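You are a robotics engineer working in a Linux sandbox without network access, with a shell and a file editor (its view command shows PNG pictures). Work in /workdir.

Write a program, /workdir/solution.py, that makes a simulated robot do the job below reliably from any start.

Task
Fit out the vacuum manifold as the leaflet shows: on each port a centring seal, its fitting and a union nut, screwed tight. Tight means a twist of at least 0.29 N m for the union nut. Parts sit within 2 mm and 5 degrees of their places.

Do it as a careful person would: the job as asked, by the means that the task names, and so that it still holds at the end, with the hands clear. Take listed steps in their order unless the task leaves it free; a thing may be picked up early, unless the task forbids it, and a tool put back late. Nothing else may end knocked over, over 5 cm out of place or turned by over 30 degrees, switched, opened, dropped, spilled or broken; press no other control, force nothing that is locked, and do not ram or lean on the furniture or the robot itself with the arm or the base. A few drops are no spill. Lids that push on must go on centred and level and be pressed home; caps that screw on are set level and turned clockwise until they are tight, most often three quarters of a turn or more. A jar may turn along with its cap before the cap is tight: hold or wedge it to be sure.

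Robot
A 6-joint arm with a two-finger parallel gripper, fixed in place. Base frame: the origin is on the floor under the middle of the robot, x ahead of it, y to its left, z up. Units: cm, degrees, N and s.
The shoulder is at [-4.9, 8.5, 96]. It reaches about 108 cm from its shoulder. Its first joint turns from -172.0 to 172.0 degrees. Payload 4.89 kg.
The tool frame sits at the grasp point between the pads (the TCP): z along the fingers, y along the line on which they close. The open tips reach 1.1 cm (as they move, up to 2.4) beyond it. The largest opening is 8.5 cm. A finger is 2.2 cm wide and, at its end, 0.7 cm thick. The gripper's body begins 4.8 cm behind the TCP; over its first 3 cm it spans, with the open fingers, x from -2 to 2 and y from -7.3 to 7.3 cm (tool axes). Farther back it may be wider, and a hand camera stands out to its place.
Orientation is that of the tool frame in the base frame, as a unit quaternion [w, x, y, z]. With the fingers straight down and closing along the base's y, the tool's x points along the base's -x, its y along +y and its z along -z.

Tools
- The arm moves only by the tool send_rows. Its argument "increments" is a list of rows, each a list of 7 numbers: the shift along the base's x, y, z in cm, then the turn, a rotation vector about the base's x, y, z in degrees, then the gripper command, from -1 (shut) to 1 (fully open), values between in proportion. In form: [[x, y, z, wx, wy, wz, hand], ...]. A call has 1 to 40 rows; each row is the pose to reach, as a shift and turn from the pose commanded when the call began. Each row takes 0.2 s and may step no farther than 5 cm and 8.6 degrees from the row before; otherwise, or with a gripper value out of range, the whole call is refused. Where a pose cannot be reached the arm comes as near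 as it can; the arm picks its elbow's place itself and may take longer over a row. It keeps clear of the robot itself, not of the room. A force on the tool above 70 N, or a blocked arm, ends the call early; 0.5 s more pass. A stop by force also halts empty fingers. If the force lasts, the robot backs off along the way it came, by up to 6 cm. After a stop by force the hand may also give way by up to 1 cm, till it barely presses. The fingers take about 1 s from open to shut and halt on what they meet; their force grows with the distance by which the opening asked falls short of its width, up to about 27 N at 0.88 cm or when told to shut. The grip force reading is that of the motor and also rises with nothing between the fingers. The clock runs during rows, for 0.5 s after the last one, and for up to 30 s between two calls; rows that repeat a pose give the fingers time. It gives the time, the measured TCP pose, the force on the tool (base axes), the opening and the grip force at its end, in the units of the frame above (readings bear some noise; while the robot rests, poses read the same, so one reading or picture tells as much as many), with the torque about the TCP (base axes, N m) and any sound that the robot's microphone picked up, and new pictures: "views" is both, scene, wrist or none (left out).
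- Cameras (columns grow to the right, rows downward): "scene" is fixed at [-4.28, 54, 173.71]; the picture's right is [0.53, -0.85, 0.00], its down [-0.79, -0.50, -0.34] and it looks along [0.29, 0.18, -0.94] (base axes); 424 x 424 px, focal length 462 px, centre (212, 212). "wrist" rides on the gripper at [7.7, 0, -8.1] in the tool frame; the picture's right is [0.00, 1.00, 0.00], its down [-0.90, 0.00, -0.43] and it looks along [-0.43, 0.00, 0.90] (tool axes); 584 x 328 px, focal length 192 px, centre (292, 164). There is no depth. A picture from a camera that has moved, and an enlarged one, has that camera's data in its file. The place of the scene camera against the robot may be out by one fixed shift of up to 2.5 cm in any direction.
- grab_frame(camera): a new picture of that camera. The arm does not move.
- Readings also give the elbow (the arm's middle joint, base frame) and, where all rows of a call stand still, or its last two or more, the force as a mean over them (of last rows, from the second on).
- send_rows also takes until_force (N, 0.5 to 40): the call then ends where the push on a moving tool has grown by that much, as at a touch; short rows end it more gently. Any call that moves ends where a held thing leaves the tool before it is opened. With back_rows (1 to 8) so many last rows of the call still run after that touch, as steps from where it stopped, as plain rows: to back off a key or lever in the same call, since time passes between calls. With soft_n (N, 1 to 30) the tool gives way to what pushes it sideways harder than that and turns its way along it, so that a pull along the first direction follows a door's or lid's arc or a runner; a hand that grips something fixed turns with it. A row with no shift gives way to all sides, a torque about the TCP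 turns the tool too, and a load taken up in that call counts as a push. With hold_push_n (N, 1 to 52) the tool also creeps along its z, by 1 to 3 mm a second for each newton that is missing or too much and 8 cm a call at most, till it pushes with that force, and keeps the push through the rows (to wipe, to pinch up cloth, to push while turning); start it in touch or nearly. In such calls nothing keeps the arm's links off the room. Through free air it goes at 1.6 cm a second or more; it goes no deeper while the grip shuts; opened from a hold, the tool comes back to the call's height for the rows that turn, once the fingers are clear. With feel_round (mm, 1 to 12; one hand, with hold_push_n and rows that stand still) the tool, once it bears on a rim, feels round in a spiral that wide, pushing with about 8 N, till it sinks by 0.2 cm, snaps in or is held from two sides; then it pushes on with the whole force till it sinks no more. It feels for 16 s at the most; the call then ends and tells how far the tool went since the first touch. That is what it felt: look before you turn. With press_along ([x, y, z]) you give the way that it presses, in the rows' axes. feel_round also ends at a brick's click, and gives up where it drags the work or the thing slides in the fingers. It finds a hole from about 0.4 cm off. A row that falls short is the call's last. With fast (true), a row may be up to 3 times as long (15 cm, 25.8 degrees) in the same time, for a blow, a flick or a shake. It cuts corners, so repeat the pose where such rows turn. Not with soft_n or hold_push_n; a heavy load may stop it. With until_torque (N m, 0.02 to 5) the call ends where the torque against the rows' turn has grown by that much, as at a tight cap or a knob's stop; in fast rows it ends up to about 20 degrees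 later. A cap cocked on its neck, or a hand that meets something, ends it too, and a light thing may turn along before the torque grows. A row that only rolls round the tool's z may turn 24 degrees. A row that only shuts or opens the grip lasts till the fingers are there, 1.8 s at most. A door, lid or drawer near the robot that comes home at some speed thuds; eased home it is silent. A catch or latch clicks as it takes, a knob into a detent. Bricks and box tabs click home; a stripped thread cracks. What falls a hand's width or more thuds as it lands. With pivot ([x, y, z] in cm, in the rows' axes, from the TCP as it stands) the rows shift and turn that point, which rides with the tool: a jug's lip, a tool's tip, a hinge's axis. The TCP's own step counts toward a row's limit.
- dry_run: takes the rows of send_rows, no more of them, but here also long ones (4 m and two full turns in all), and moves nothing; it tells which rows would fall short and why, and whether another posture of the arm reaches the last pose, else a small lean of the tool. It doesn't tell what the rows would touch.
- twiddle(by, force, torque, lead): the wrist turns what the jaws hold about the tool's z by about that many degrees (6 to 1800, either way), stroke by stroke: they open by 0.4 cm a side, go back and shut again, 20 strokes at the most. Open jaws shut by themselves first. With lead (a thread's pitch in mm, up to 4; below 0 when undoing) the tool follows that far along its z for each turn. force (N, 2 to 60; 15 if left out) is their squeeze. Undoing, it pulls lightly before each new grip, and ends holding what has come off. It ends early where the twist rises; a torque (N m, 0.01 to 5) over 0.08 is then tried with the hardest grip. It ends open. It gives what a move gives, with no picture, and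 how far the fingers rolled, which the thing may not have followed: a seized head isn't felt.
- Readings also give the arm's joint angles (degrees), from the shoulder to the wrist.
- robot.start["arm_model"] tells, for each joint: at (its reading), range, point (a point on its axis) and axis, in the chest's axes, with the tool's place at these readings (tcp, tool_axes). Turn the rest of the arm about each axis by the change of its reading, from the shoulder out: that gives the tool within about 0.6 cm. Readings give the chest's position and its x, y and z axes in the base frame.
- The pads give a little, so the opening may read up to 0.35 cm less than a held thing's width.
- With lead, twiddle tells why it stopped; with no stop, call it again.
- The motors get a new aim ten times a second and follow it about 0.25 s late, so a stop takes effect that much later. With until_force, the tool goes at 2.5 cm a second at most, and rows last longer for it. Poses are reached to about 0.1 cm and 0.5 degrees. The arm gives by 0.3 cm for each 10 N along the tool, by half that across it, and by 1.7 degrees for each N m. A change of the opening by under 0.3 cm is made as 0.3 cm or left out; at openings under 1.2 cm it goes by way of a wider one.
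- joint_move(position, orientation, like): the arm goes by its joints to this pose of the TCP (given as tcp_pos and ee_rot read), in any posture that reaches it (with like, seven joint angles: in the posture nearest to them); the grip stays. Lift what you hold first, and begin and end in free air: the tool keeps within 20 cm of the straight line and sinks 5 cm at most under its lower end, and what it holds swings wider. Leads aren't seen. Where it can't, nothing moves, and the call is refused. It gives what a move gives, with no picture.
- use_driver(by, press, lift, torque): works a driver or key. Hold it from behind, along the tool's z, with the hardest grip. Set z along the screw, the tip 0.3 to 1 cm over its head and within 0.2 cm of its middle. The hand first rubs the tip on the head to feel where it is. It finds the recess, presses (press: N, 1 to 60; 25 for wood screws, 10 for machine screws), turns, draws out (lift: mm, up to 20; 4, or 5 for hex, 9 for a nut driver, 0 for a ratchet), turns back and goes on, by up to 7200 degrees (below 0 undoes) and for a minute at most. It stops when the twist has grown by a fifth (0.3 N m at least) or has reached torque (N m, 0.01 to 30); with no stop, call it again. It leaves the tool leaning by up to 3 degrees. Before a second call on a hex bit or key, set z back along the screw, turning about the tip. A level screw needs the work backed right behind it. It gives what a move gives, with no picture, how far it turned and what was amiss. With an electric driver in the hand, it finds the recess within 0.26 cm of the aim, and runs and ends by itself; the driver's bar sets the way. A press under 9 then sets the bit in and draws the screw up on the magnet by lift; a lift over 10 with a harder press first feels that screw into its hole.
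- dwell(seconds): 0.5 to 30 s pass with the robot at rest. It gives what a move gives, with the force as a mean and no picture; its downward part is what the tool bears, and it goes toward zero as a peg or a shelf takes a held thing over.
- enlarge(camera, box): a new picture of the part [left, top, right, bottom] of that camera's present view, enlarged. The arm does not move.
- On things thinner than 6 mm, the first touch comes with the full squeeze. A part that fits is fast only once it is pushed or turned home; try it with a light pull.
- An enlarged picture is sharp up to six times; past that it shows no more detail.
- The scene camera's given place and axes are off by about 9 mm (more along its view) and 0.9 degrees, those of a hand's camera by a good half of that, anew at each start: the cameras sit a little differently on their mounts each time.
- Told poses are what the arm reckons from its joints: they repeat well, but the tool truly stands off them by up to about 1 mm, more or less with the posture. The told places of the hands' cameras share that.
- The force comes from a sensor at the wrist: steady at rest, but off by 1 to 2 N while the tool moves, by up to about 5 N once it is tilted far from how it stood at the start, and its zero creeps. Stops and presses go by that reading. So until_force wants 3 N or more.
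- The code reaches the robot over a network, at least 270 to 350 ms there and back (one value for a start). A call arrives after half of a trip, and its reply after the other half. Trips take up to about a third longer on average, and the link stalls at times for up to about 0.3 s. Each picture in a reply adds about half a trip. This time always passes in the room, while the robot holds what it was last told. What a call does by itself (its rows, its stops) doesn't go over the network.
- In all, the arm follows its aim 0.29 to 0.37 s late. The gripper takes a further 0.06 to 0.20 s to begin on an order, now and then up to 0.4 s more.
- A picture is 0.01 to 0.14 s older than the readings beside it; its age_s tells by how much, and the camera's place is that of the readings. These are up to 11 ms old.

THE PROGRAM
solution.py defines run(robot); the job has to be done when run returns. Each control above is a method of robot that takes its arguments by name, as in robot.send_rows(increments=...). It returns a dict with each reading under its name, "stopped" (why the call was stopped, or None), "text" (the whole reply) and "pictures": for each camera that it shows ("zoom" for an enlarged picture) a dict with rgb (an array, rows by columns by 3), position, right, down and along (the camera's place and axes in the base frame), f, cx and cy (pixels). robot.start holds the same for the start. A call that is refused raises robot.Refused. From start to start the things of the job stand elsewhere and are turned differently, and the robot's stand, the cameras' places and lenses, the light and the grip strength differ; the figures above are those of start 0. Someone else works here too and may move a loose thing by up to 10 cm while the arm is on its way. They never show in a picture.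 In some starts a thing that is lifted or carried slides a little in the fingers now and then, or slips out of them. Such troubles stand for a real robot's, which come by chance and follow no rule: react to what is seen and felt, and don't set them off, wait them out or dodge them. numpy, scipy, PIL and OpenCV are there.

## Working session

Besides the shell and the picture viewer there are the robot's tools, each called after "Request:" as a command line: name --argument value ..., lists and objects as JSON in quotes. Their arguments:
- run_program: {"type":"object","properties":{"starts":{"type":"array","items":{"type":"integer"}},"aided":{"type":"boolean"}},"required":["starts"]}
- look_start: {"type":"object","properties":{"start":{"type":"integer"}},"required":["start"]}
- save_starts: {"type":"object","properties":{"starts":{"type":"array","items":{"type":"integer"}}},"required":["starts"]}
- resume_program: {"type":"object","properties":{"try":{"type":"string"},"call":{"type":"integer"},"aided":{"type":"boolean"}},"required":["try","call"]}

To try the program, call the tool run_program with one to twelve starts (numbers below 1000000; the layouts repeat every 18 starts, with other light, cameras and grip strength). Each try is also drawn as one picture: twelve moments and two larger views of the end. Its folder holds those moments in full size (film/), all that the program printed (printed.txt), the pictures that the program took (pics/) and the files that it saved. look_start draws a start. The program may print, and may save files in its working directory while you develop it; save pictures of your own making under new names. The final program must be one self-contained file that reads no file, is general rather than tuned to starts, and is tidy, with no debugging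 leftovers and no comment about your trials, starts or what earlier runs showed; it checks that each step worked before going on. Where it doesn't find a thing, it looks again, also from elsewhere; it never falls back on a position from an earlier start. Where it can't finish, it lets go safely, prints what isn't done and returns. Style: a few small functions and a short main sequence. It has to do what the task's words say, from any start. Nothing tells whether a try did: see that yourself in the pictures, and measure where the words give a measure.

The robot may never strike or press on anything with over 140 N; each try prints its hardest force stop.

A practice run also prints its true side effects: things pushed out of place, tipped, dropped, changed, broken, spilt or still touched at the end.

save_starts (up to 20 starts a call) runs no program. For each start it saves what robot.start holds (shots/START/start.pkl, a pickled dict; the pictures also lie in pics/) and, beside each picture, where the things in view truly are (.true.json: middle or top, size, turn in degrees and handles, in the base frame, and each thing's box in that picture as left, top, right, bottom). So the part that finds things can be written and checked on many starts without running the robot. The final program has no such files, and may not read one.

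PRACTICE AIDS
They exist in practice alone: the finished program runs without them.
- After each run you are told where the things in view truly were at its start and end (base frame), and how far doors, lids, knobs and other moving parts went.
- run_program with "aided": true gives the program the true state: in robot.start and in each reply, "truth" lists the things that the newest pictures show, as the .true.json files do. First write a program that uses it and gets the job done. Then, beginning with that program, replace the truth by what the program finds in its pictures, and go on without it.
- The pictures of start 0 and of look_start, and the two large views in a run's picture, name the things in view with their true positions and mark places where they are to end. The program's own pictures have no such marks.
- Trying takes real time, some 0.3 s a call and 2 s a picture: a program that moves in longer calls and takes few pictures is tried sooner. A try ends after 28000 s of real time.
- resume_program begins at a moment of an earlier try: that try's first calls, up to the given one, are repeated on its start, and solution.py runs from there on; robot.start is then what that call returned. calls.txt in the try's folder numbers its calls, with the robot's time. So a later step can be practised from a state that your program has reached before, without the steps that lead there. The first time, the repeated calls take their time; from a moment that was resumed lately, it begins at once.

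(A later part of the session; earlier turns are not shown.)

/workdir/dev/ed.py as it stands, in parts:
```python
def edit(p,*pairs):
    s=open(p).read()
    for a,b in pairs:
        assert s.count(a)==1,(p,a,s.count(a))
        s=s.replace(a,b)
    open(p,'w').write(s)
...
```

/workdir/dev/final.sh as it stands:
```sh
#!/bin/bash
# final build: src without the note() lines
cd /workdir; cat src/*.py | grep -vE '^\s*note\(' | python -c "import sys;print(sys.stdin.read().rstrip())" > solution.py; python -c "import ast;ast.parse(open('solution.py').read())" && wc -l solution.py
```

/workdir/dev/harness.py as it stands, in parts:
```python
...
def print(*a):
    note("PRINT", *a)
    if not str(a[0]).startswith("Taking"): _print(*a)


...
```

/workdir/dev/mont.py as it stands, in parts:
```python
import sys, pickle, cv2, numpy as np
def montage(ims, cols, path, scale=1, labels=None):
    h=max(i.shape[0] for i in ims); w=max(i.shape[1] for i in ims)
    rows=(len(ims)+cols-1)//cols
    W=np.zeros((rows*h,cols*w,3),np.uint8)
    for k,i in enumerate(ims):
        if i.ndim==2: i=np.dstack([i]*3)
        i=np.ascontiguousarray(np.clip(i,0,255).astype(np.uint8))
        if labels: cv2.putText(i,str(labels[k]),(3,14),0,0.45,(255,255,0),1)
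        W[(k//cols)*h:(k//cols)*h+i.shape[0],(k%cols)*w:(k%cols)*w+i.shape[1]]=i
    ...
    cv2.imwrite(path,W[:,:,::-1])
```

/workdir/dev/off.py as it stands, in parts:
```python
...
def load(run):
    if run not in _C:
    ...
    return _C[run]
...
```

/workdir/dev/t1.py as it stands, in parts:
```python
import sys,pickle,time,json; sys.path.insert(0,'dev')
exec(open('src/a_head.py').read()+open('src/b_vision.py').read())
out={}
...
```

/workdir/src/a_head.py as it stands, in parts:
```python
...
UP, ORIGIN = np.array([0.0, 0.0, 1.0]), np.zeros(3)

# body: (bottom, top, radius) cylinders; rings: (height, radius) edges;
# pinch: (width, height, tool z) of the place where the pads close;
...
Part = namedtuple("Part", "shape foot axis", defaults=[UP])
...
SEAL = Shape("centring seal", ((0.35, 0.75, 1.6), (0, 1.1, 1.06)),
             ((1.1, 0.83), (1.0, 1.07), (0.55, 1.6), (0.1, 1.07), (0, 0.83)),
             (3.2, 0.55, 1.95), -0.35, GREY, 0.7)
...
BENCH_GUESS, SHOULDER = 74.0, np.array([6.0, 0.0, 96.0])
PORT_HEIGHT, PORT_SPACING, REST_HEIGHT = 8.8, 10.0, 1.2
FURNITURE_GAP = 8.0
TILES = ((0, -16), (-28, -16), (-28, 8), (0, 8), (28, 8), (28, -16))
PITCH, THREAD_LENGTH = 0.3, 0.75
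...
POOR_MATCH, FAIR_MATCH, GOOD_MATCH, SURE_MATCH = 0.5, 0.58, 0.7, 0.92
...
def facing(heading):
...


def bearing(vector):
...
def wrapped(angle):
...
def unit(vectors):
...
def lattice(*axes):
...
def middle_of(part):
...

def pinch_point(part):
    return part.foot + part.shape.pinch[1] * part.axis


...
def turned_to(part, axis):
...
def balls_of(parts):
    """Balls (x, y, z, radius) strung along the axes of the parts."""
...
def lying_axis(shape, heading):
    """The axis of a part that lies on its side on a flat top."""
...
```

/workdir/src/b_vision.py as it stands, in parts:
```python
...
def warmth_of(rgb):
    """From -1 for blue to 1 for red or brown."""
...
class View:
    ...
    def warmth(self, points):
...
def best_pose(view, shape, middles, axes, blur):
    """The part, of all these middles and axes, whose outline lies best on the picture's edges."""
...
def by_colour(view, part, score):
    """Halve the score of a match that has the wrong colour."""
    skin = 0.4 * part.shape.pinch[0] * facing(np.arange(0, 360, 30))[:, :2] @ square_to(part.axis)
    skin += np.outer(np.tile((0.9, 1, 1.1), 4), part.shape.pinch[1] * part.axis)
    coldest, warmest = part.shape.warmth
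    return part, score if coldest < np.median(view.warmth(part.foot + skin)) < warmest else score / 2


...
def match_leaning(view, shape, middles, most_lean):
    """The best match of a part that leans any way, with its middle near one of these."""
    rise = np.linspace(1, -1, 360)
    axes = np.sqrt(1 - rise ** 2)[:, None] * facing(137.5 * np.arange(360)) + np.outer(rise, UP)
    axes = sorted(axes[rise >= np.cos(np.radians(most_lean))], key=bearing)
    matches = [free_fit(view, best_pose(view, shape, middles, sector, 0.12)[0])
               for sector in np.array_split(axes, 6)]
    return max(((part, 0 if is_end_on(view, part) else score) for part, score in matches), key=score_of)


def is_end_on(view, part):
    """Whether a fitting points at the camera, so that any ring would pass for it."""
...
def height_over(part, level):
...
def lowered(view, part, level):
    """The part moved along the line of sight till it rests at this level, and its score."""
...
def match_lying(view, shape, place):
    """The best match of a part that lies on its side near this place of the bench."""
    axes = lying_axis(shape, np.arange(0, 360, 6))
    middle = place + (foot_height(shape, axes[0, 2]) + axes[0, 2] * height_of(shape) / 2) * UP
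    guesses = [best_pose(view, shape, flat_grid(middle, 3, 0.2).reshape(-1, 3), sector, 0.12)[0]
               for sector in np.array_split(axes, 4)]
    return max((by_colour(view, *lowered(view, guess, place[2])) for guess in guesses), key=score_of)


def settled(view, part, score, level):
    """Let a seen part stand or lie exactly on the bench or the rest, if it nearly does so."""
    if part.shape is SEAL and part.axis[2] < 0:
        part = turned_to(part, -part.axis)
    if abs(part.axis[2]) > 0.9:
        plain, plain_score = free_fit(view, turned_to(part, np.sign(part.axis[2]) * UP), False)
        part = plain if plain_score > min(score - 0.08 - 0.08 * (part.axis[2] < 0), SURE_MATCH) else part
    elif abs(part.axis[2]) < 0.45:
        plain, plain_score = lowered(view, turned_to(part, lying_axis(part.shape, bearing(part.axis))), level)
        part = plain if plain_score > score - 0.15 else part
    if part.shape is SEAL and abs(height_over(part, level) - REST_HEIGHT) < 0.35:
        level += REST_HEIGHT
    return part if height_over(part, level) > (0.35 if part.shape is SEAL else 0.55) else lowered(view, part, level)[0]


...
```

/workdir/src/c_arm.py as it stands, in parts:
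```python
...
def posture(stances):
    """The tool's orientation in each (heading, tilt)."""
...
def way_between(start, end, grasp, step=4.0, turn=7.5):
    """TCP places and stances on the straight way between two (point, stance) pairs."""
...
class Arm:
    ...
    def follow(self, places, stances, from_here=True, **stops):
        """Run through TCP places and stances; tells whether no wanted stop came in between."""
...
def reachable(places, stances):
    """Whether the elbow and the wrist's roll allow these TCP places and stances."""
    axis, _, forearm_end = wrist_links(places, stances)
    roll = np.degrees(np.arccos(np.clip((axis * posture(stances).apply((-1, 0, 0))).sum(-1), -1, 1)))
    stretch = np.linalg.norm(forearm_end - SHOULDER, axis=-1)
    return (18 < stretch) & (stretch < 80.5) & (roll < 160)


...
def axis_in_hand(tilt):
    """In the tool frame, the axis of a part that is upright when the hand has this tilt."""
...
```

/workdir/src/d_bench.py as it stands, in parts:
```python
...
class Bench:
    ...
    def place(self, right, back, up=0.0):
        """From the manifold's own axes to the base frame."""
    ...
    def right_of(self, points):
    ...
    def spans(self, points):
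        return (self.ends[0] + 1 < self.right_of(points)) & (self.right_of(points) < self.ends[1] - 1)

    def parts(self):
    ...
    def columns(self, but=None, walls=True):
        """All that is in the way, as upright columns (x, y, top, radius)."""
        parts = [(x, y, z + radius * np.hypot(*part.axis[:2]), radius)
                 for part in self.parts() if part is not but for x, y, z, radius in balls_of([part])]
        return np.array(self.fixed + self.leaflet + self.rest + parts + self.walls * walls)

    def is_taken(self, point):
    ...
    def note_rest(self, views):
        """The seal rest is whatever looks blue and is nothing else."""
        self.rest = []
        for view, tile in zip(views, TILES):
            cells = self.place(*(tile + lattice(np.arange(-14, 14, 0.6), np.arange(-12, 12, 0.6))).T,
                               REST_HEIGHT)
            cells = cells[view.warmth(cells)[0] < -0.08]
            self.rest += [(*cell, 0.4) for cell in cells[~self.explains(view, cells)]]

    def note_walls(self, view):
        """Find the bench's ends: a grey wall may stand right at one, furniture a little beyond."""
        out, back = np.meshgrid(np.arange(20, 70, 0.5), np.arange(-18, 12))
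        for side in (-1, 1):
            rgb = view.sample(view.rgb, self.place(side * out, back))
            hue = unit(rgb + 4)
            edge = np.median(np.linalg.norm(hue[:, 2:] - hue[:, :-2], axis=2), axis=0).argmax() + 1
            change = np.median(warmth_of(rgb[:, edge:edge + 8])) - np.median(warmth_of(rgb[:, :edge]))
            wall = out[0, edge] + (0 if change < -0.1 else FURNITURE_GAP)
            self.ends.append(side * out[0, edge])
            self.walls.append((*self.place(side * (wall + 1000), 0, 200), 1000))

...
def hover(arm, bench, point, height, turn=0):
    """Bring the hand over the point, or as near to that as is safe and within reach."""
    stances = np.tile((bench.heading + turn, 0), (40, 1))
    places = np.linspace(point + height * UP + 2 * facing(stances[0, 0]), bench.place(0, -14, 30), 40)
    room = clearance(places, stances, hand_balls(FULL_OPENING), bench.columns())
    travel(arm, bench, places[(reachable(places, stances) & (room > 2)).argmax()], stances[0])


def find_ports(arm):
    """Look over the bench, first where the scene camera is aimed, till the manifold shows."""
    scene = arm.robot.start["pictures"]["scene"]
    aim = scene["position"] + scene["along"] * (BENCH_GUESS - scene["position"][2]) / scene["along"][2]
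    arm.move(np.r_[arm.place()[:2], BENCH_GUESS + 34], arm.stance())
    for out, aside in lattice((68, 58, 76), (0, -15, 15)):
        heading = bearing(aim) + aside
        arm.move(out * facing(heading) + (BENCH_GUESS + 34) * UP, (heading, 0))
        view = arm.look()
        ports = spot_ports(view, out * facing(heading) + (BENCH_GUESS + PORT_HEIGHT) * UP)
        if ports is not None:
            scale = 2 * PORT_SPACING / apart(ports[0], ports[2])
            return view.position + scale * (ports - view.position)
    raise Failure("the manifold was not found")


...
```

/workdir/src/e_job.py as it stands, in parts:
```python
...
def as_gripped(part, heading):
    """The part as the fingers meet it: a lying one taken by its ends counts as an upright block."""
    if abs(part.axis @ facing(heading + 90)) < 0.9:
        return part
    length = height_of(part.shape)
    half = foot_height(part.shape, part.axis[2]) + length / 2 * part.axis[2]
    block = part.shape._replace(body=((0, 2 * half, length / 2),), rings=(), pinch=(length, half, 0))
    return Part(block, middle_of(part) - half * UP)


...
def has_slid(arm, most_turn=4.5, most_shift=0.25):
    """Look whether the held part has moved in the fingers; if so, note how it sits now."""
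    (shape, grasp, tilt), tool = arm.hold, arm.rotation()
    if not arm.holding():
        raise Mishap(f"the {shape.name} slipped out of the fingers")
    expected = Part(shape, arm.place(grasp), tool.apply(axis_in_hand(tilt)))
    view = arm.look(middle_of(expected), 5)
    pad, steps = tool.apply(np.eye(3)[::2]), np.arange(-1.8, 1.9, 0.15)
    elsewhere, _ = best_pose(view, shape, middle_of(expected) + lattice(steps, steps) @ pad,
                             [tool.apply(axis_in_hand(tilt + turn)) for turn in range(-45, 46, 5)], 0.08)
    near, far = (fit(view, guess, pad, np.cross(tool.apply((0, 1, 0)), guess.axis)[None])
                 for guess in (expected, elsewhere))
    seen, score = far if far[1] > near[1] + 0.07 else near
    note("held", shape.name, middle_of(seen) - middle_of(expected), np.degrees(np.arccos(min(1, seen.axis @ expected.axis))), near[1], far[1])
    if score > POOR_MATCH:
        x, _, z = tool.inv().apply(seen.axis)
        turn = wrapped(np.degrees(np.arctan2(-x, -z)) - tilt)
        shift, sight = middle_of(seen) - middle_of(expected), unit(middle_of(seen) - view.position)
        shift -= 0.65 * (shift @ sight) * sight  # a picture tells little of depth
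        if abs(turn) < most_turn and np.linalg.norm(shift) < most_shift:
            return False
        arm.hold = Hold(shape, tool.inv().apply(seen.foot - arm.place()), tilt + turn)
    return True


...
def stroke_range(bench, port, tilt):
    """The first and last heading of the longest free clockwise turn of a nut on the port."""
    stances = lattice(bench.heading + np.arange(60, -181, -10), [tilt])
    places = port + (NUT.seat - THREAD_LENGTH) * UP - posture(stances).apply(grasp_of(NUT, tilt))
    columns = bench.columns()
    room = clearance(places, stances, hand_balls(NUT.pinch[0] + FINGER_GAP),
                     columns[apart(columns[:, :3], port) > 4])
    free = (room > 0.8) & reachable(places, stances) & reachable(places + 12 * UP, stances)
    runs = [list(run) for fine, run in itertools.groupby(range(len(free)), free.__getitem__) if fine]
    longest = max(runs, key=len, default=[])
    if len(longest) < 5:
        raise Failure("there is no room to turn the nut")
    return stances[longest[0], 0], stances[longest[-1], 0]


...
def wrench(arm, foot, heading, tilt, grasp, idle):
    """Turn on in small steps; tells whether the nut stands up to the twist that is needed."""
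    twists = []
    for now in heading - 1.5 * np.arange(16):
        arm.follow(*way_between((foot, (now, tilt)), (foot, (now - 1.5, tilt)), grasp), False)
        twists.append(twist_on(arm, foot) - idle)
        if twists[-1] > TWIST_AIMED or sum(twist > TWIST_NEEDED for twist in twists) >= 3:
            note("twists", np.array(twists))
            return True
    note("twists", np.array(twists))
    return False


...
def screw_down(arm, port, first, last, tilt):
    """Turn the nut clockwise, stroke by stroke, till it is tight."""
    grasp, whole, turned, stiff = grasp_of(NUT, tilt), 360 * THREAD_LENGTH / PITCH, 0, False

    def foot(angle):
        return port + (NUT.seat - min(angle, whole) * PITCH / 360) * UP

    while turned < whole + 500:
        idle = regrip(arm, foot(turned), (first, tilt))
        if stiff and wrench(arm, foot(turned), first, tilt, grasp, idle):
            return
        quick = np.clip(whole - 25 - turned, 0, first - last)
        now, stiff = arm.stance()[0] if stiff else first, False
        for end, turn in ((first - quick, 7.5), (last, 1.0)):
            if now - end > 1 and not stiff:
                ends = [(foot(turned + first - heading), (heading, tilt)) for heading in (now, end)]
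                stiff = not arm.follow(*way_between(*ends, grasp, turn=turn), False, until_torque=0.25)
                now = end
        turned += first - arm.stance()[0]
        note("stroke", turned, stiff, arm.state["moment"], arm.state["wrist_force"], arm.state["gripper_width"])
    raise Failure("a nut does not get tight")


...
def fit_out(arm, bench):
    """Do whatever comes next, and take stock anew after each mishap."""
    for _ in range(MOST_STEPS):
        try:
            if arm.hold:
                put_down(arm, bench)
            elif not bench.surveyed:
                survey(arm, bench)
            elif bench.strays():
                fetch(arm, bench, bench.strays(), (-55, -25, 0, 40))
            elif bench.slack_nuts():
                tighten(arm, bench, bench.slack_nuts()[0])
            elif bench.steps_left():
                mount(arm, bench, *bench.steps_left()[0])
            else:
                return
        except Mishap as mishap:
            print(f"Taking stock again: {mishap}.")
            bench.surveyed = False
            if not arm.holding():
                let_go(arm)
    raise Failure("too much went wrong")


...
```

```bash
cd /workdir && cp -r src dev/src_v4 && python - <<'E'
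exec(open('dev/ed.py').read())
edit('src/a_head.py',
("""# body: (bottom, top, radius) cylinders; rings""","""# body: (bottom, top, radius) cylinders; rings"""),
("""FURNITURE_GAP = 8.0
TILES =""","""FURNITURE_GAP = 8.0  # how far the hand may go beyond an open end of the bench
# The stretches of the bench to look at: (right of, behind) the manifold's middle.
TILES ="""),
("""def pinch_point(part):""","""def pinch_point(part):"""))
edit('src/b_vision.py',
("""    return part, score if coldest < np.median(view.warmth(part.foot + skin)) < warmest else score / 2
""","""    warmth = np.median(view.warmth(part.foot + skin))
    return part, (score if coldest < warmth < warmest else score / 2)
"""),
("""    return max(((part, 0 if is_end_on(view, part) else score) for part, score in matches), key=score_of)
""","""    matches = [(part, 0 if is_end_on(view, part) else score) for part, score in matches]
    return max(matches, key=score_of)
"""),
("""    return max((by_colour(view, *lowered(view, guess, place[2])) for guess in guesses), key=score_of)
""","""    matches = [by_colour(view, *lowered(view, guess, place[2])) for guess in guesses]
    return max(matches, key=score_of)
"""),
("""        part = plain if plain_score > min(score - 0.08 - 0.08 * (part.axis[2] < 0), SURE_MATCH) else part
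    elif abs(part.axis[2]) < 0.45:
        plain, plain_score = lowered(view, turned_to(part, lying_axis(part.shape, bearing(part.axis))), level)
""","""        margin = 0.08 if part.axis[2] > 0 else 0.16
        part = plain if plain_score > min(score - margin, SURE_MATCH) else part
    elif abs(part.axis[2]) < 0.45:
        axis = lying_axis(part.shape, bearing(part.axis))
        plain, plain_score = lowered(view, turned_to(part, axis), level)
"""),
("""    return part if height_over(part, level) > (0.35 if part.shape is SEAL else 0.55) else lowered(view, part, level)[0]
""","""    propped = height_over(part, level) > (0.35 if part.shape is SEAL else 0.55)
    return part if propped else lowered(view, part, level)[0]
"""))
edit('src/c_arm.py',
("""    roll = np.degrees(np.arccos(np.clip((axis * posture(stances).apply((-1, 0, 0))).sum(-1), -1, 1)))
""","""    roll_cosine = (axis * posture(stances).apply((-1, 0, 0))).sum(-1)
"""),
("(roll < 160)","(roll_cosine > np.cos(np.radians(160)))"))
edit('src/d_bench.py',
("""        return (self.ends[0] + 1 < self.right_of(points)) & (self.right_of(points) < self.ends[1] - 1)
""","""        right = self.right_of(points)
        return (self.ends[0] + 1 < right) & (right < self.ends[1] - 1)
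"""),
("""                 for part in self.parts() if part is not but for x, y, z, radius in balls_of([part])]
""","""                 for part in self.parts() if part is not but
                 for x, y, z, radius in balls_of([part])]
"""),
("""        self.rest = []
        for view, tile in zip(views, TILES):
            cells = self.place(*(tile + lattice(np.arange(-14, 14, 0.6), np.arange(-12, 12, 0.6))).T,
                               REST_HEIGHT)
""","""        self.rest, offsets = [], lattice(np.arange(-14, 14, 0.6), np.arange(-12, 12, 0.6))
        for view, tile in zip(views, TILES):
            cells = self.place(*(tile + offsets).T, REST_HEIGHT)
"""),
("""            hue = unit(rgb + 4)
""","""            hue, warmth = unit(rgb + 4), warmth_of(rgb)
"""),
("np.median(warmth_of(rgb[:, edge:edge + 8])) - np.median(warmth_of(rgb[:, :edge]))","np.median(warmth[:, edge:edge + 8]) - np.median(warmth[:, :edge])"),
("""    places = np.linspace(point + height * UP + 2 * facing(stances[0, 0]), bench.place(0, -14, 30), 40)
""","""    wanted = point + height * UP + 2 * facing(bench.heading + turn)
    places = np.linspace(wanted, bench.place(0, -14, 30), 40)
"""),
("""    scene = arm.robot.start["pictures"]["scene"]
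    aim = scene["position"] + scene["along"] * (BENCH_GUESS - scene["position"][2]) / scene["along"][2]
""","""    eye, along = (arm.robot.start["pictures"]["scene"][key] for key in ("position", "along"))
    aim = eye + along * (BENCH_GUESS - eye[2]) / along[2]
"""))
edit('src/e_job.py',
("""    block = part.shape._replace(body=((0, 2 * half, length / 2),), rings=(), pinch=(length, half, 0))
    return Part(block, middle_of(part) - half * UP)
""","""    body, pinch = ((0, 2 * half, length / 2),), (length, half, 0)
    return Part(part.shape._replace(body=body, rings=(), pinch=pinch), middle_of(part) - half * UP)
"""),
("""    elsewhere, _ = best_pose(view, shape, middle_of(expected) + lattice(steps, steps) @ pad,
                             [tool.apply(axis_in_hand(tilt + turn)) for turn in range(-45, 46, 5)], 0.08)
""","""    middles = middle_of(expected) + lattice(steps, steps) @ pad
    axes = [tool.apply(axis_in_hand(tilt + turn)) for turn in range(-45, 46, 5)]
    elsewhere, _ = best_pose(view, shape, middles, axes, 0.08)
"""),
("""    runs = [list(run) for fine, run in itertools.groupby(range(len(free)), free.__getitem__) if fine]
    longest = max(runs, key=len, default=[])
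""","""    groups = itertools.groupby(range(len(free)), key=lambda index: free[index])
    longest = max((list(group) for is_free, group in groups if is_free), key=len, default=[])
"""),
("""                stiff = not arm.follow(*way_between(*ends, grasp, turn=turn), False, until_torque=0.25)
""","""                way = way_between(*ends, grasp, turn=turn)
                stiff = not arm.follow(*way, from_here=False, until_torque=0.25)
"""),
("""        arm.follow(*way_between((foot, (now, tilt)), (foot, (now - 1.5, tilt)), grasp), False)
""","""        way = way_between((foot, (now, tilt)), (foot, (now - 1.5, tilt)), grasp)
        arm.follow(*way, from_here=False)
"""),
("""    except Mishap as mishap:
        print(f"The hand stops short: {mishap}.")""","""    except (Mishap, arm.robot.Refused) as mishap:
        print(f"The hand stops short: {mishap}.")"""))
E
dev/final.sh; awk 'length>100{print FILENAME":"FNR": "length": "$0}' solution.py; sed -n '/^def is_fast/,$p' solution.py; grep -n -B3 -A1 "^# -----" solution.py | head -40
```

```text
1222 solution.py
def is_fast(arm):
    """Whether the held part stands up to a light pull."""
    return not arm.move(arm.place() + UP, arm.stance(), step=0.1, until_force=8)


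def set_on(arm, bench, number):
    """Lower the held part onto the port till it sits."""
    (shape, grasp, tilt), port = arm.hold, bench.ports[number]
    seat, stance = port + shape.seat * UP, (bench.heading, tilt)
    top = max((z for _, _, z, _ in balls_of(bench.stacks[number])), default=port[2])
    above = np.r_[port[:2], top + 1.2 + sag_of(shape)]
    travel(arm, bench, above, stance, grasp)
    for nudge in (ORIGIN, *0.12 * facing(bench.heading + np.array([0, 180, 90, 270]))):
        arm.move(above + nudge, stance, grasp)
        if has_slid(arm):
            raise Mishap(f"the {shape.name} slid in the fingers")
        if arm.move(seat + nudge + 1.1 * UP, stance, grasp, step=0.4, until_force=4):
            arm.move(seat + nudge - 0.5 * UP, stance, grasp, step=0.1, until_force=4)
        gap = arm.place(grasp)[2] - seat[2]
        amiss = has_slid(arm) or gap < -0.3
        if (gap < 0.28 and not amiss) or (shape is NUT and is_fast(arm)):
            return
        if amiss:
            raise Mishap(f"the {shape.name} does not sit as it should")
    raise Mishap(f"the {shape.name} does not go onto its port")


def stroke_range(bench, port, tilt):
    """The first and last heading of the longest free clockwise turn of a nut on the port."""
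    stances = lattice(bench.heading + np.arange(60, -181, -10), [tilt])
    places = port + (NUT.seat - THREAD_LENGTH) * UP - posture(stances).apply(grasp_of(NUT, tilt))
    columns = bench.columns()
    room = clearance(places, stances, hand_balls(NUT.pinch[0] + FINGER_GAP),
                     columns[apart(columns[:, :3], port) > 4])
    free = (room > 0.8) & reachable(places, stances) & reachable(places + 12 * UP, stances)
    groups = itertools.groupby(range(len(free)), key=lambda index: free[index])
    longest = max((list(group) for is_free, group in groups if is_free), key=len, default=[])
    if len(longest) < 5:
        raise Failure("there is no room to turn the nut")
    return stances[longest[0], 0], stances[longest[-1], 0]


def twist_on(arm, axis):
    """The torque that the wrist reads about the upright through the given point."""
    lever = (arm.place() - axis) / 100
    return arm.state["moment"][2] + np.cross(lever, arm.state["wrist_force"])[2]


def wrench(arm, foot, heading, tilt, grasp, idle):
    """Turn on in small steps; tells whether the nut stands up to the twist that is needed."""
    twists = []
    for now in heading - 1.5 * np.arange(16):
        way = way_between((foot, (now, tilt)), (foot, (now - 1.5, tilt)), grasp)
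        arm.follow(*way, from_here=False)
        twists.append(twist_on(arm, foot) - idle)
        if twists[-1] > TWIST_AIMED or sum(twist > TWIST_NEEDED for twist in twists) >= 3:
            return True
    return False


def regrip(arm, foot, stance):
    """Take the nut anew in this stance; gives the twist that the wrist reads with open fingers."""
    arm.grip(NUT.pinch[0] + FINGER_GAP)
    for _ in range(2):
        arm.move(foot, stance, grasp_of(NUT, stance[1]))
    idle = twist_on(arm, foot)
    arm.grip(0)
    if abs(arm.opening() - NUT.pinch[0]) > 0.45:
        raise Failure("a nut is no longer on its port")
    return idle


def screw_down(arm, port, first, last, tilt):
    """Turn the nut clockwise, stroke by stroke, till it is tight."""
    grasp, whole, turned, stiff = grasp_of(NUT, tilt), 360 * THREAD_LENGTH / PITCH, 0, False

    def foot(angle):
        return port + (NUT.seat - min(angle, whole) * PITCH / 360) * UP

    while turned < whole + 500:
        idle = regrip(arm, foot(turned), (first, tilt))
        if stiff and wrench(arm, foot(turned), first, tilt, grasp, idle):
            return
        quick = np.clip(whole - 25 - turned, 0, first - last)
        now, stiff = arm.stance()[0] if stiff else first, False
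        for end, turn in ((first - quick, 7.5), (last, 1.0)):
            if now - end > 1 and not stiff:
                ends = [(foot(turned + first - heading), (heading, tilt)) for heading in (now, end)]
                way = way_between(*ends, grasp, turn=turn)
                stiff = not arm.follow(*way, from_here=False, until_torque=0.25)
                now = end
        turned += first - arm.stance()[0]
    raise Failure("a nut does not get tight")


def tighten(arm, bench, number):
    """Screw down the nut that sits on this port, and see that it has gone all the way."""
    port, tilt = bench.ports[number], LEAN if FITTINGS[number] is GAUGE else 0
    first, last = stroke_range(bench, port, tilt)
    arm.grip(NUT.pinch[0] + FINGER_GAP)
    travel(arm, bench, port + 5 * UP, (first, tilt), grasp_of(NUT, tilt))
    screw_down(arm, port, first, last, tilt)
    let_go(arm)
    nut = Part(NUT, port + (NUT.seat - THREAD_LENGTH) * UP)
    if not is_seated(arm.look(middle_of(nut), 5), nut):
        raise Mishap("the nut does not seem to be all the way down")
    bench.tight.append(number)


def mount(arm, bench, shape, number):
    """Fetch one part, put it on its port, and see that it sits there."""
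    over_gauge = shape is NUT and FITTINGS[number] is GAUGE
    tilts = (0,) if shape is SEAL else (LEAN,) if over_gauge else (0, LEAN)
    fetch(arm, bench, [part for part in bench.loose if part.shape is shape], tilts)
    set_on(arm, bench, number)
    let_go(arm)
    part = bench.seated(shape, number)
    if not is_seated(arm.look(middle_of(part), 5), part):
        raise Mishap(f"the {shape.name} is not properly seated")
    bench.stacks[number].append(part)


def fit_out(arm, bench):
    """Do whatever comes next, and take stock anew after each mishap."""
    for _ in range(MOST_STEPS):
        try:
            if arm.hold:
                put_down(arm, bench)
            elif not bench.surveyed:
                survey(arm, bench)
            elif bench.strays():
                fetch(arm, bench, bench.strays(), (-55, -25, 0, 40))
            elif bench.slack_nuts():
                tighten(arm, bench, bench.slack_nuts()[0])
            elif bench.steps_left():
                mount(arm, bench, *bench.steps_left()[0])
            else:
                return
        except Mishap as mishap:
            print(f"Taking stock again: {mishap}.")
            bench.surveyed = False
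            if not arm.holding():
                let_go(arm)
    raise Failure("too much went wrong")


def withdraw(arm, bench):
    """Put down what is still held and bring the hand clear."""
    try:
        if arm.holding():
            put_down(arm, bench)
        elif arm.hand < 0 and arm.state["grip_force"] > 10:
            let_go(arm)
        arm.move(np.r_[arm.place()[:2], BENCH_GUESS + 30], arm.stance())
    except (Mishap, arm.robot.Refused) as mishap:
        print(f"The hand stops short: {mishap}.")


def undone(bench):
    steps = [f"tightening the nut on port {number + 1}" for number in bench.slack_nuts()]
    steps += [f"the {shape.name} on port {number + 1}" for shape, number in bench.steps_left()]
    return ", ".join(steps)


def run(robot):
    arm, bench = Arm(robot), None
    try:
        bench = study_bench(arm)
        fit_out(arm, bench)
        print("The manifold is fitted out.")
    except (Failure, Mishap, robot.Refused) as failure:
        print(f"Stopped, as {failure}. Not done: {undone(bench) if bench else 'any of it'}.")
    withdraw(arm, bench)
147-    return np.sqrt(1 - rise ** 2) * facing(heading) + rise * UP
148-
149-
150:# ---------------------------------------------------------------- seeing
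151-
--
386-    return ports
387-
388-
389:# ---------------------------------------------------------------- moving
390-
--
562-    return pinch_of(shape, tilt, lean) - shape.pinch[1] * axis_in_hand(tilt + lean)
563-
564-
565:# ---------------------------------------------------------------- the bench
566-
--
897-    raise Failure(f"a {bench.missing()[0].name} is nowhere to be seen")
898-
899-
900:# ---------------------------------------------------------------- the job
901-
```

```bash
cd /workdir && python - <<'E'
exec(open('/workdir/dev/off.py').read())
import re,os
R=[]
for r in sorted(glob.glob('/workdir/runs/02[45]*')):
    d=load(os.path.basename(r)); ports=d['extra']['ports']
    tw=[(int(m[1]),max(map(float,m[2].split()))) for m in re.finditer(r'c(\d+)\] twists \[(.*?)\]',open(r+'/notes.txt').read())]
    last=None
    for l in d['log']:
        if l['tag'] in('mount','tighten') and l['point'] is not None:
            T=[t for t in l['truth'] if t['name']=='union nut' and np.linalg.norm(np.array(t['centre'])-l['point'])<1]
            if not T: continue
            k=[x for x in T[0] if 'turn' in x or 'yaw' in x][0]
            if l['tag']=='mount': last=(l['call'],T[0][k])
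            elif last: R.append((round(float(wrapped(last[1]-T[0][k]-900)),1),max(t for c,t in tw if last[0]<c<=l['call'])))
R=np.array(sorted(R)); print(len(R)); print(' '.join(f"{a:.0f}:{b:.2f}" for a,b in R)); print(np.corrcoef(R.T)[0,1], np.polyfit(R[:,0],R[:,1],1))
E
```

```text
57
-2:0.42 -2:0.46 -2:0.48 -2:0.48 -2:0.49 -2:0.52 -2:0.52 -2:0.53 -2:0.54 -2:0.61 -1:0.35 -1:0.40 -1:0.40 -1:0.42 -1:0.42 -1:0.44 -1:0.44 -1:0.45 -1:0.46 -1:0.46 -1:0.47 -1:0.47 -1:0.47 -1:0.47 -1:0.47 -1:0.48 -1:0.48 -1:0.49 -1:0.50 -1:0.51 -1:0.52 -1:0.53 -1:0.56 -1:0.58 -1:0.62 -1:0.67 -1:0.69 -1:0.70 0:0.37 0:0.42 0:0.42 0:0.42 0:0.43 0:0.44 0:0.45 0:0.46 0:0.47 0:0.51 0:0.65 0:0.66 1:0.43 1:0.50 1:0.59 1:0.62 1:0.79 3:0.55 6:0.41
0.008426806741219338 [0.  0.5]
```

```bash
cd /workdir && python - <<'E'
exec(open('/workdir/dev/off.py').read())
import os,re
for r in sorted(glob.glob('/workdir/runs/025*'))[:12]:
    d=load(os.path.basename(r)); M={l['state']['t']:l['state']['moment'][2] for l in d['log'] if l['tag'] in('scan_tile','confirm','mount','tighten','calibrate')}
    M=np.array(list(M.values())); g=[l['state']['grip_force'] for l in d['log'] if l['tag']=='has_slid']
    tw=[np.array(list(map(float,m[1].split()))) for m in re.finditer(r'twists \[(.*?)\]',open(r+'/notes.txt').read())]
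    print(r[-2:],len(M),M.mean().round(3),M.std().round(3),'grip',np.median(g),[np.sort(t)[::-1][:3].tolist() for t in tw])
E
```

```text
75 39 0.003 0.011 grip 23.8 [[0.53, 0.36, 0.24], [0.45, 0.41], [0.42, 0.39, 0.35]]
76 32 0.004 0.011 grip 40.55 [[0.79, 0.27, 0.14], [0.54, 0.39, 0.13], [0.51, 0.45, 0.26]]
77 46 -0.005 0.023 grip 21.8 [[0.38, 0.37, 0.31], [0.47, 0.24, 0.21], [0.42, 0.4, 0.4], [0.4, 0.4, 0.39]]
78 39 -0.021 0.018 grip 26.6 [[0.5], [0.52, 0.37, 0.25], [0.44, 0.43, 0.39]]
79 46 -0.003 0.014 grip 20.7 [[0.37, 0.35, 0.34], [0.44, 0.43, 0.36], [0.41, 0.4, 0.37]]
80 95 0.003 0.016 grip 34.7 [[0.49, 0.35, 0.31], [0.46, 0.24], [0.58]]
81 39 0.022 0.026 grip 27.7 [[0.61, 0.4, 0.38], [0.56, 0.41], [0.43, 0.38, 0.37]]
82 53 0.006 0.023 grip 35.5 [[0.62, 0.28], [0.62, 0.45, 0.36], [0.69, 0.41, 0.38]]
83 32 0.018 0.023 grip 41.45 [[0.65, 0.29, 0.25], [0.52, 0.29, 0.11], [0.48, 0.27, 0.26]]
84 32 -0.008 0.018 grip 21.65 [[0.47, 0.42, 0.42], [0.46, 0.28], [0.47, 0.3, 0.28]]
85 46 -0.008 0.016 grip 30.65 [[0.42, 0.39, 0.36], [0.48, 0.38, 0.28], [0.55, 0.36, 0.31]]
86 59 0.013 0.011 grip 43.8 [[0.66, 0.21]]
```

Request:
run_program --starts '[100,101,102,103,104,105,106,107,108,109]'

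```text
start 100: the program ran to its end; ended at 862 s after 389 calls; force stops 0; side effects: none; picture: runs/027_start100/film.png
truly, at the start (base frame, cm): centring seal middle [27.5, 39.0, 75.7], turned -30.0 degrees; blue gauge head middle [24.7, 78.9, 77.7], turned 20.0 degrees; centring seal middle [33.1, 35.7, 75.7], turned -30.0 degrees; hose nozzle middle [28.2, 65.7, 76.7], turned -91.0 degrees; centring seal middle [38.7, 32.4, 75.7], turned -30.0 degrees; red vent valve middle [39.1, 44.4, 76.8], turned -111.0 degrees; union nut middle [71.9, 28.2, 75.2], turned 157.0 degrees; union nut middle [51.7, 54.5, 75.2], turned -15.0 degrees; union nut middle [47.1, 29.0, 75.2], turned 8.0 degrees
truly, at the end (base frame, cm): blue gauge head middle [39.0, 55.8, 86.9], turned -9.0 degrees; hose nozzle middle [46.0, 48.7, 85.9], turned -117.0 degrees; red vent valve middle [53.0, 41.7, 86.0], turned -140.0 degrees; union nut middle [46.0, 48.8, 82.8], turned 1.0 degrees; union nut middle [53.0, 41.7, 82.8], turned 128.0 degrees; union nut middle [38.9, 55.9, 82.8], turned -159.0 degrees; leaflet middle [67.5, 60.5, 87.3], turned -44.0 degrees; seal rest middle [33.1, 35.7, 74.6], turned -30.0 degrees
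Taking stock again: stopped in row 5: the held thing left the tool; the commanded pose is now the measured one.
Taking stock again: the hose nozzle is no longer where it was.
The manifold is fitted out.

start 101: the program ran to its end; ended at 758 s after 329 calls; force stops 0; side effects: none; picture: runs/027_start101/film.png
truly, at the start (base frame, cm): centring seal middle [9.9, 62.0, 75.7], turned -3.0 degrees; blue gauge head middle [-14.5, 72.6, 77.7], turned 132.0 degrees; centring seal middle [16.4, 61.6, 75.7], turned -3.0 degrees; hose nozzle middle [2.3, 60.2, 76.7], turned 156.0 degrees; centring seal middle [22.9, 61.3, 75.7], turned -3.0 degrees; red vent valve middle [-10.5, 88.5, 76.8], turned -35.0 degrees; union nut middle [16.2, 69.6, 75.2], turned -4.0 degrees; union nut middle [9.8, 85.5, 75.2], turned -20.0 degrees; union nut middle [34.4, 73.0, 75.2], turned -115.0 degrees
truly, at the end (base frame, cm): blue gauge head middle [3.0, 77.0, 86.9], turned 121.0 degrees; hose nozzle middle [12.9, 77.0, 85.9], turned 158.0 degrees; red vent valve middle [23.0, 77.1, 86.0], turned -32.0 degrees; union nut middle [3.0, 77.0, 82.8], turned 179.0 degrees; union nut middle [23.0, 77.0, 82.8], turned 172.0 degrees; union nut middle [13.0, 77.0, 82.8], turned 126.0 degrees; seal rest middle [16.4, 61.6, 74.6], turned -3.0 degrees; leaflet middle [16.4, 103.7, 87.3], turned 10.0 degrees
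The manifold is fitted out.

start 102: the program ran to its end; ended at 908 s after 414 calls; force stops 0; side effects: none; picture: runs/027_start102/film.png
truly, at the start (base frame, cm): centring seal middle [14.0, 57.6, 75.7], turned 4.0 degrees; blue gauge head middle [-9.4, 50.1, 77.7], turned -109.0 degrees; centring seal middle [20.5, 58.1, 75.7], turned 4.0 degrees; hose nozzle middle [3.5, 50.9, 76.7], turned -50.0 degrees; centring seal middle [27.0, 58.6, 75.7], turned 4.0 degrees; red vent valve middle [-15.4, 74.7, 76.8], turned -161.0 degrees; union nut middle [36.0, 46.7, 75.2], turned 53.0 degrees; union nut middle [23.3, 47.2, 75.2], turned -171.0 degrees; union nut middle [36.4, 56.4, 75.2], turned 1.0 degrees
truly, at the end (base frame, cm): blue gauge head middle [3.0, 67.0, 86.9], turned -120.0 degrees; hose nozzle middle [13.0, 66.9, 85.9], turned -46.0 degrees; red vent valve middle [23.0, 67.1, 86.0], turned -159.0 degrees; union nut middle [13.0, 67.0, 82.8], turned -88.0 degrees; union nut middle [3.0, 67.0, 82.8], turned 36.0 degrees; union nut middle [23.0, 67.0, 82.8], turned -146.0 degrees; seal rest middle [20.4, 57.8, 74.6], turned 6.0 degrees; leaflet middle [4.3, 93.1, 87.3], turned -9.0 degrees
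Taking stock again: the red vent valve does not sit as it should.
Taking stock again: the fingers missed the red vent valve.
The manifold is fitted out.

start 103: the program ran to its end; ended at 928 s after 427 calls; force stops 0; side effects: none; picture: runs/027_start103/film.png
truly, at the start (base frame, cm): centring seal middle [4.8, 52.1, 75.7], turned -9.0 degrees; blue gauge head middle [-30.1, 71.5, 77.7], turned 166.0 degrees; centring seal middle [11.2, 51.1, 75.7], turned -9.0 degrees; hose nozzle middle [-15.4, 51.9, 76.7], turned -105.0 degrees; centring seal middle [17.6, 50.0, 75.7], turned -9.0 degrees; red vent valve middle [-38.6, 72.9, 76.8], turned -98.0 degrees; union nut middle [29.8, 82.3, 75.2], turned 135.0 degrees; union nut middle [-2.6, 74.1, 75.2], turned 154.0 degrees; union nut middle [29.4, 67.2, 75.2], turned 142.0 degrees
truly, at the end (base frame, cm): blue gauge head middle [-7.0, 67.0, 86.9], turned 142.0 degrees; hose nozzle middle [3.1, 67.1, 85.9], turned -122.0 degrees; red vent valve middle [13.0, 67.0, 86.0], turned -126.0 degrees; union nut middle [3.0, 67.0, 82.8], turned -23.0 degrees; union nut middle [13.0, 67.0, 82.8], turned -26.0 degrees; union nut middle [-7.0, 67.0, 82.8], turned -13.0 degrees; seal rest middle [11.2, 51.1, 74.6], turned -9.0 degrees; leaflet middle [-9.0, 91.8, 87.3], turned -7.0 degrees
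Taking stock again: stopped in row 10: the held thing left the tool; the commanded pose is now the measured one.
Taking stock again: the centring seal slid in the fingers.
Taking stock again: the centring seal is no longer where it was.
The manifold is fitted out.

start 104: the program ran to its end; ended at 732 s after 320 calls; force stops 0; side effects: none; picture: runs/027_start104/film.png
truly, at the start (base frame, cm): centring seal middle [5.2, 49.5, 75.7], turned -3.0 degrees; blue gauge head middle [-8.0, 65.9, 77.7], turned -113.0 degrees; centring seal middle [11.7, 49.2, 75.7], turned -3.0 degrees; hose nozzle middle [-15.5, 49.0, 76.7], turned 128.0 degrees; centring seal middle [18.2, 48.8, 75.7], turned -3.0 degrees; red vent valve middle [-7.7, 47.5, 76.8], turned -134.0 degrees; union nut middle [29.3, 41.1, 75.2], turned 62.0 degrees; union nut middle [47.2, 58.9, 75.2], turned -18.0 degrees; union nut middle [41.1, 82.2, 75.2], turned -60.0 degrees; seal rest middle [11.7, 49.2, 74.6], turned -3.0 degrees
truly, at the end (base frame, cm): blue gauge head middle [3.0, 61.9, 86.9], turned -120.0 degrees; hose nozzle middle [13.0, 61.9, 85.9], turned 110.0 degrees; red vent valve middle [23.0, 62.0, 86.0], turned -143.0 degrees; union nut middle [3.0, 62.0, 82.8], turned -82.0 degrees; union nut middle [13.0, 62.0, 82.8], turned -158.0 degrees; union nut middle [23.0, 62.0, 82.8], turned 151.0 degrees; seal rest middle [11.7, 49.2, 74.6], turned -3.0 degrees; leaflet middle [11.9, 89.6, 87.3], turned 3.0 degrees
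The manifold is fitted out.

start 105: the program ran to its end; ended at 753 s after 327 calls; force stops 0; side effects: none; picture: runs/027_start105/film.png
truly, at the start (base frame, cm): centring seal middle [16.3, 61.6, 75.7], turned -38.0 degrees; blue gauge head middle [-2.0, 60.0, 77.7], turned 88.0 degrees; centring seal middle [21.4, 57.6, 75.7], turned -38.0 degrees; hose nozzle middle [-13.7, 83.9, 76.7], turned 94.0 degrees; centring seal middle [26.5, 53.6, 75.7], turned -38.0 degrees; red vent valve middle [-11.1, 55.0, 76.8], turned -129.0 degrees; union nut middle [39.5, 59.3, 75.2], turned -154.0 degrees; union nut middle [27.4, 80.5, 75.2], turned 99.0 degrees; union nut middle [45.7, 75.3, 75.2], turned 155.0 degrees; seal rest middle [21.4, 57.6, 74.6], turned -38.0 degrees
truly, at the end (base frame, cm): hose nozzle middle [13.0, 71.9, 85.9], turned 84.0 degrees; red vent valve middle [23.0, 72.1, 86.0], turned -140.0 degrees; union nut middle [13.0, 72.0, 82.8], turned 61.0 degrees; union nut middle [23.0, 72.0, 82.8], turned -95.0 degrees; union nut middle [3.0, 72.0, 82.8], turned 8.0 degrees; leaflet middle [17.4, 96.1, 87.3], turned -4.0 degrees; seal rest middle [21.4, 57.6, 74.6], turned -38.0 degrees
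The manifold is fitted out.

start 106: the program ran to its end; ended at 893 s after 395 calls; force stops 0; side effects: none; picture: runs/027_start106/film.png
truly, at the start (base frame, cm): centring seal middle [34.8, 49.9, 75.7], turned -46.0 degrees; blue gauge head middle [27.1, 55.7, 77.7], turned 143.0 degrees; centring seal middle [39.4, 45.3, 75.7], turned -46.0 degrees; hose nozzle middle [25.8, 63.7, 76.7], turned -161.0 degrees; centring seal middle [43.9, 40.7, 75.7], turned -46.0 degrees; red vent valve middle [18.9, 61.2, 76.8], turned 168.0 degrees; union nut middle [49.4, 22.0, 75.2], turned 121.0 degrees; union nut middle [80.1, 28.8, 75.2], turned -106.0 degrees; union nut middle [62.2, 21.6, 75.2], turned -18.0 degrees; seal rest middle [39.4, 45.3, 74.6], turned -46.0 degrees; leaflet middle [64.2, 65.9, 87.3], turned -51.0 degrees
truly, at the end (base frame, cm): blue gauge head middle [42.5, 52.3, 86.9], turned -168.0 degrees; hose nozzle middle [49.5, 45.3, 85.9], turned 176.0 degrees; red vent valve middle [56.6, 38.2, 86.0], turned 140.0 degrees; union nut middle [42.4, 52.3, 82.8], turned -36.0 degrees; union nut middle [49.5, 45.3, 82.8], turned 101.0 degrees; union nut middle [56.6, 38.2, 82.8], turned -171.0 degrees; seal rest middle [39.4, 45.3, 74.6], turned -46.0 degrees; leaflet middle [64.2, 65.9, 87.3], turned -51.0 degrees
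Taking stock again: stopped in row 9: the held thing left the tool; the commanded pose is now the measured one.
The manifold is fitted out.

start 107: the program ran to its end; ended at 712 s after 319 calls; force stops 0; side effects: none; picture: runs/027_start107/film.png
truly, at the start (base frame, cm): centring seal middle [32.4, 52.7, 75.7], turned -44.0 degrees; blue gauge head middle [53.2, 68.3, 77.7], turned 107.0 degrees; centring seal middle [37.1, 48.2, 75.7], turned -44.0 degrees; hose nozzle middle [45.4, 51.9, 76.7], turned 68.0 degrees; centring seal middle [41.7, 43.6, 75.7], turned -44.0 degrees; red vent valve middle [34.4, 80.9, 76.8], turned 179.0 degrees; union nut middle [48.6, 30.7, 75.2], turned -3.0 degrees; union nut middle [55.6, 37.4, 75.2], turned 51.0 degrees; union nut middle [86.3, 51.1, 75.2], turned -56.0 degrees; seal rest middle [37.1, 48.2, 74.6], turned -44.0 degrees
truly, at the end (base frame, cm): blue gauge head middle [45.9, 63.0, 86.9], turned 100.0 degrees; hose nozzle middle [53.0, 55.9, 85.9], turned 63.0 degrees; red vent valve middle [60.1, 48.9, 86.0], turned 157.0 degrees; union nut middle [45.9, 62.9, 82.8], turned -169.0 degrees; union nut middle [53.0, 55.9, 82.8], turned -116.0 degrees; union nut middle [60.1, 48.8, 82.8], turned 139.0 degrees; leaflet middle [64.4, 77.2, 87.3], turned -45.0 degrees; seal rest middle [37.1, 48.2, 74.6], turned -44.0 degrees
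The manifold is fitted out.

start 108: the program ran to its end; ended at 824 s after 354 calls; force stops 0; side effects: none; picture: runs/027_start108/film.png
truly, at the start (base frame, cm): centring seal middle [10.3, 62.6, 75.7], turned 35.0 degrees; blue gauge head middle [-12.7, 82.2, 77.7], turned -108.0 degrees; centring seal middle [15.6, 66.3, 75.7], turned 35.0 degrees; hose nozzle middle [18.5, 91.6, 76.7], turned 13.0 degrees; centring seal middle [21.0, 70.0, 75.7], turned 35.0 degrees; red vent valve middle [-9.0, 88.4, 76.8], turned -76.0 degrees; union nut middle [33.0, 74.4, 75.2], turned 49.0 degrees; union nut middle [35.1, 87.1, 75.2], turned -67.0 degrees; union nut middle [31.9, 63.4, 75.2], turned 13.0 degrees
truly, at the end (base frame, cm): blue gauge head middle [3.1, 82.1, 86.9], turned -118.0 degrees; hose nozzle middle [13.0, 82.0, 85.9], turned 74.0 degrees; red vent valve middle [23.1, 82.0, 86.0], turned -81.0 degrees; union nut middle [13.0, 82.0, 82.8], turned -127.0 degrees; union nut middle [23.0, 82.0, 82.8], turned 141.0 degrees; union nut middle [3.0, 82.0, 82.8], turned -141.0 degrees; seal rest middle [15.7, 66.3, 74.6], turned 34.0 degrees; leaflet middle [17.0, 108.4, 87.3], turned 8.0 degrees
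Taking stock again: stopped in row 8: the held thing left the tool; the commanded pose is now the measured one.
The manifold is fitted out.

start 109: the program ran to its end; ended at 820 s after 364 calls; force stops 0; side effects: none; picture: runs/027_start109/film.png
truly, at the start (base frame, cm): centring seal middle [6.6, 52.9, 75.7], turned -3.0 degrees; blue gauge head middle [-8.2, 87.1, 77.7], turned 92.0 degrees; centring seal middle [13.1, 52.6, 75.7], turned -3.0 degrees; hose nozzle middle [18.9, 57.6, 76.7], turned 93.0 degrees; centring seal middle [19.6, 52.3, 75.7], turned -3.0 degrees; red vent valve middle [-7.0, 47.3, 76.8], turned 87.0 degrees; union nut middle [47.1, 62.2, 75.2], turned -179.0 degrees; union nut middle [29.5, 45.4, 75.2], turned -151.0 degrees; union nut middle [34.5, 55.5, 75.2], turned -71.0 degrees; seal rest middle [13.1, 52.6, 74.6], turned -3.0 degrees
truly, at the end (base frame, cm): blue gauge head middle [8.0, 67.0, 86.9], turned 86.0 degrees; hose nozzle middle [18.0, 67.0, 85.9], turned 111.0 degrees; red vent valve middle [28.0, 67.0, 86.0], turned 78.0 degrees; union nut middle [28.0, 67.0, 82.8], turned 38.0 degrees; union nut middle [8.0, 67.0, 82.8], turned 62.0 degrees; union nut middle [18.0, 67.0, 82.8], turned 142.0 degrees; leaflet middle [22.1, 85.7, 87.3], turned -5.0 degrees; seal rest middle [13.1, 52.6, 74.6], turned -3.0 degrees
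The manifold is fitted out.
```

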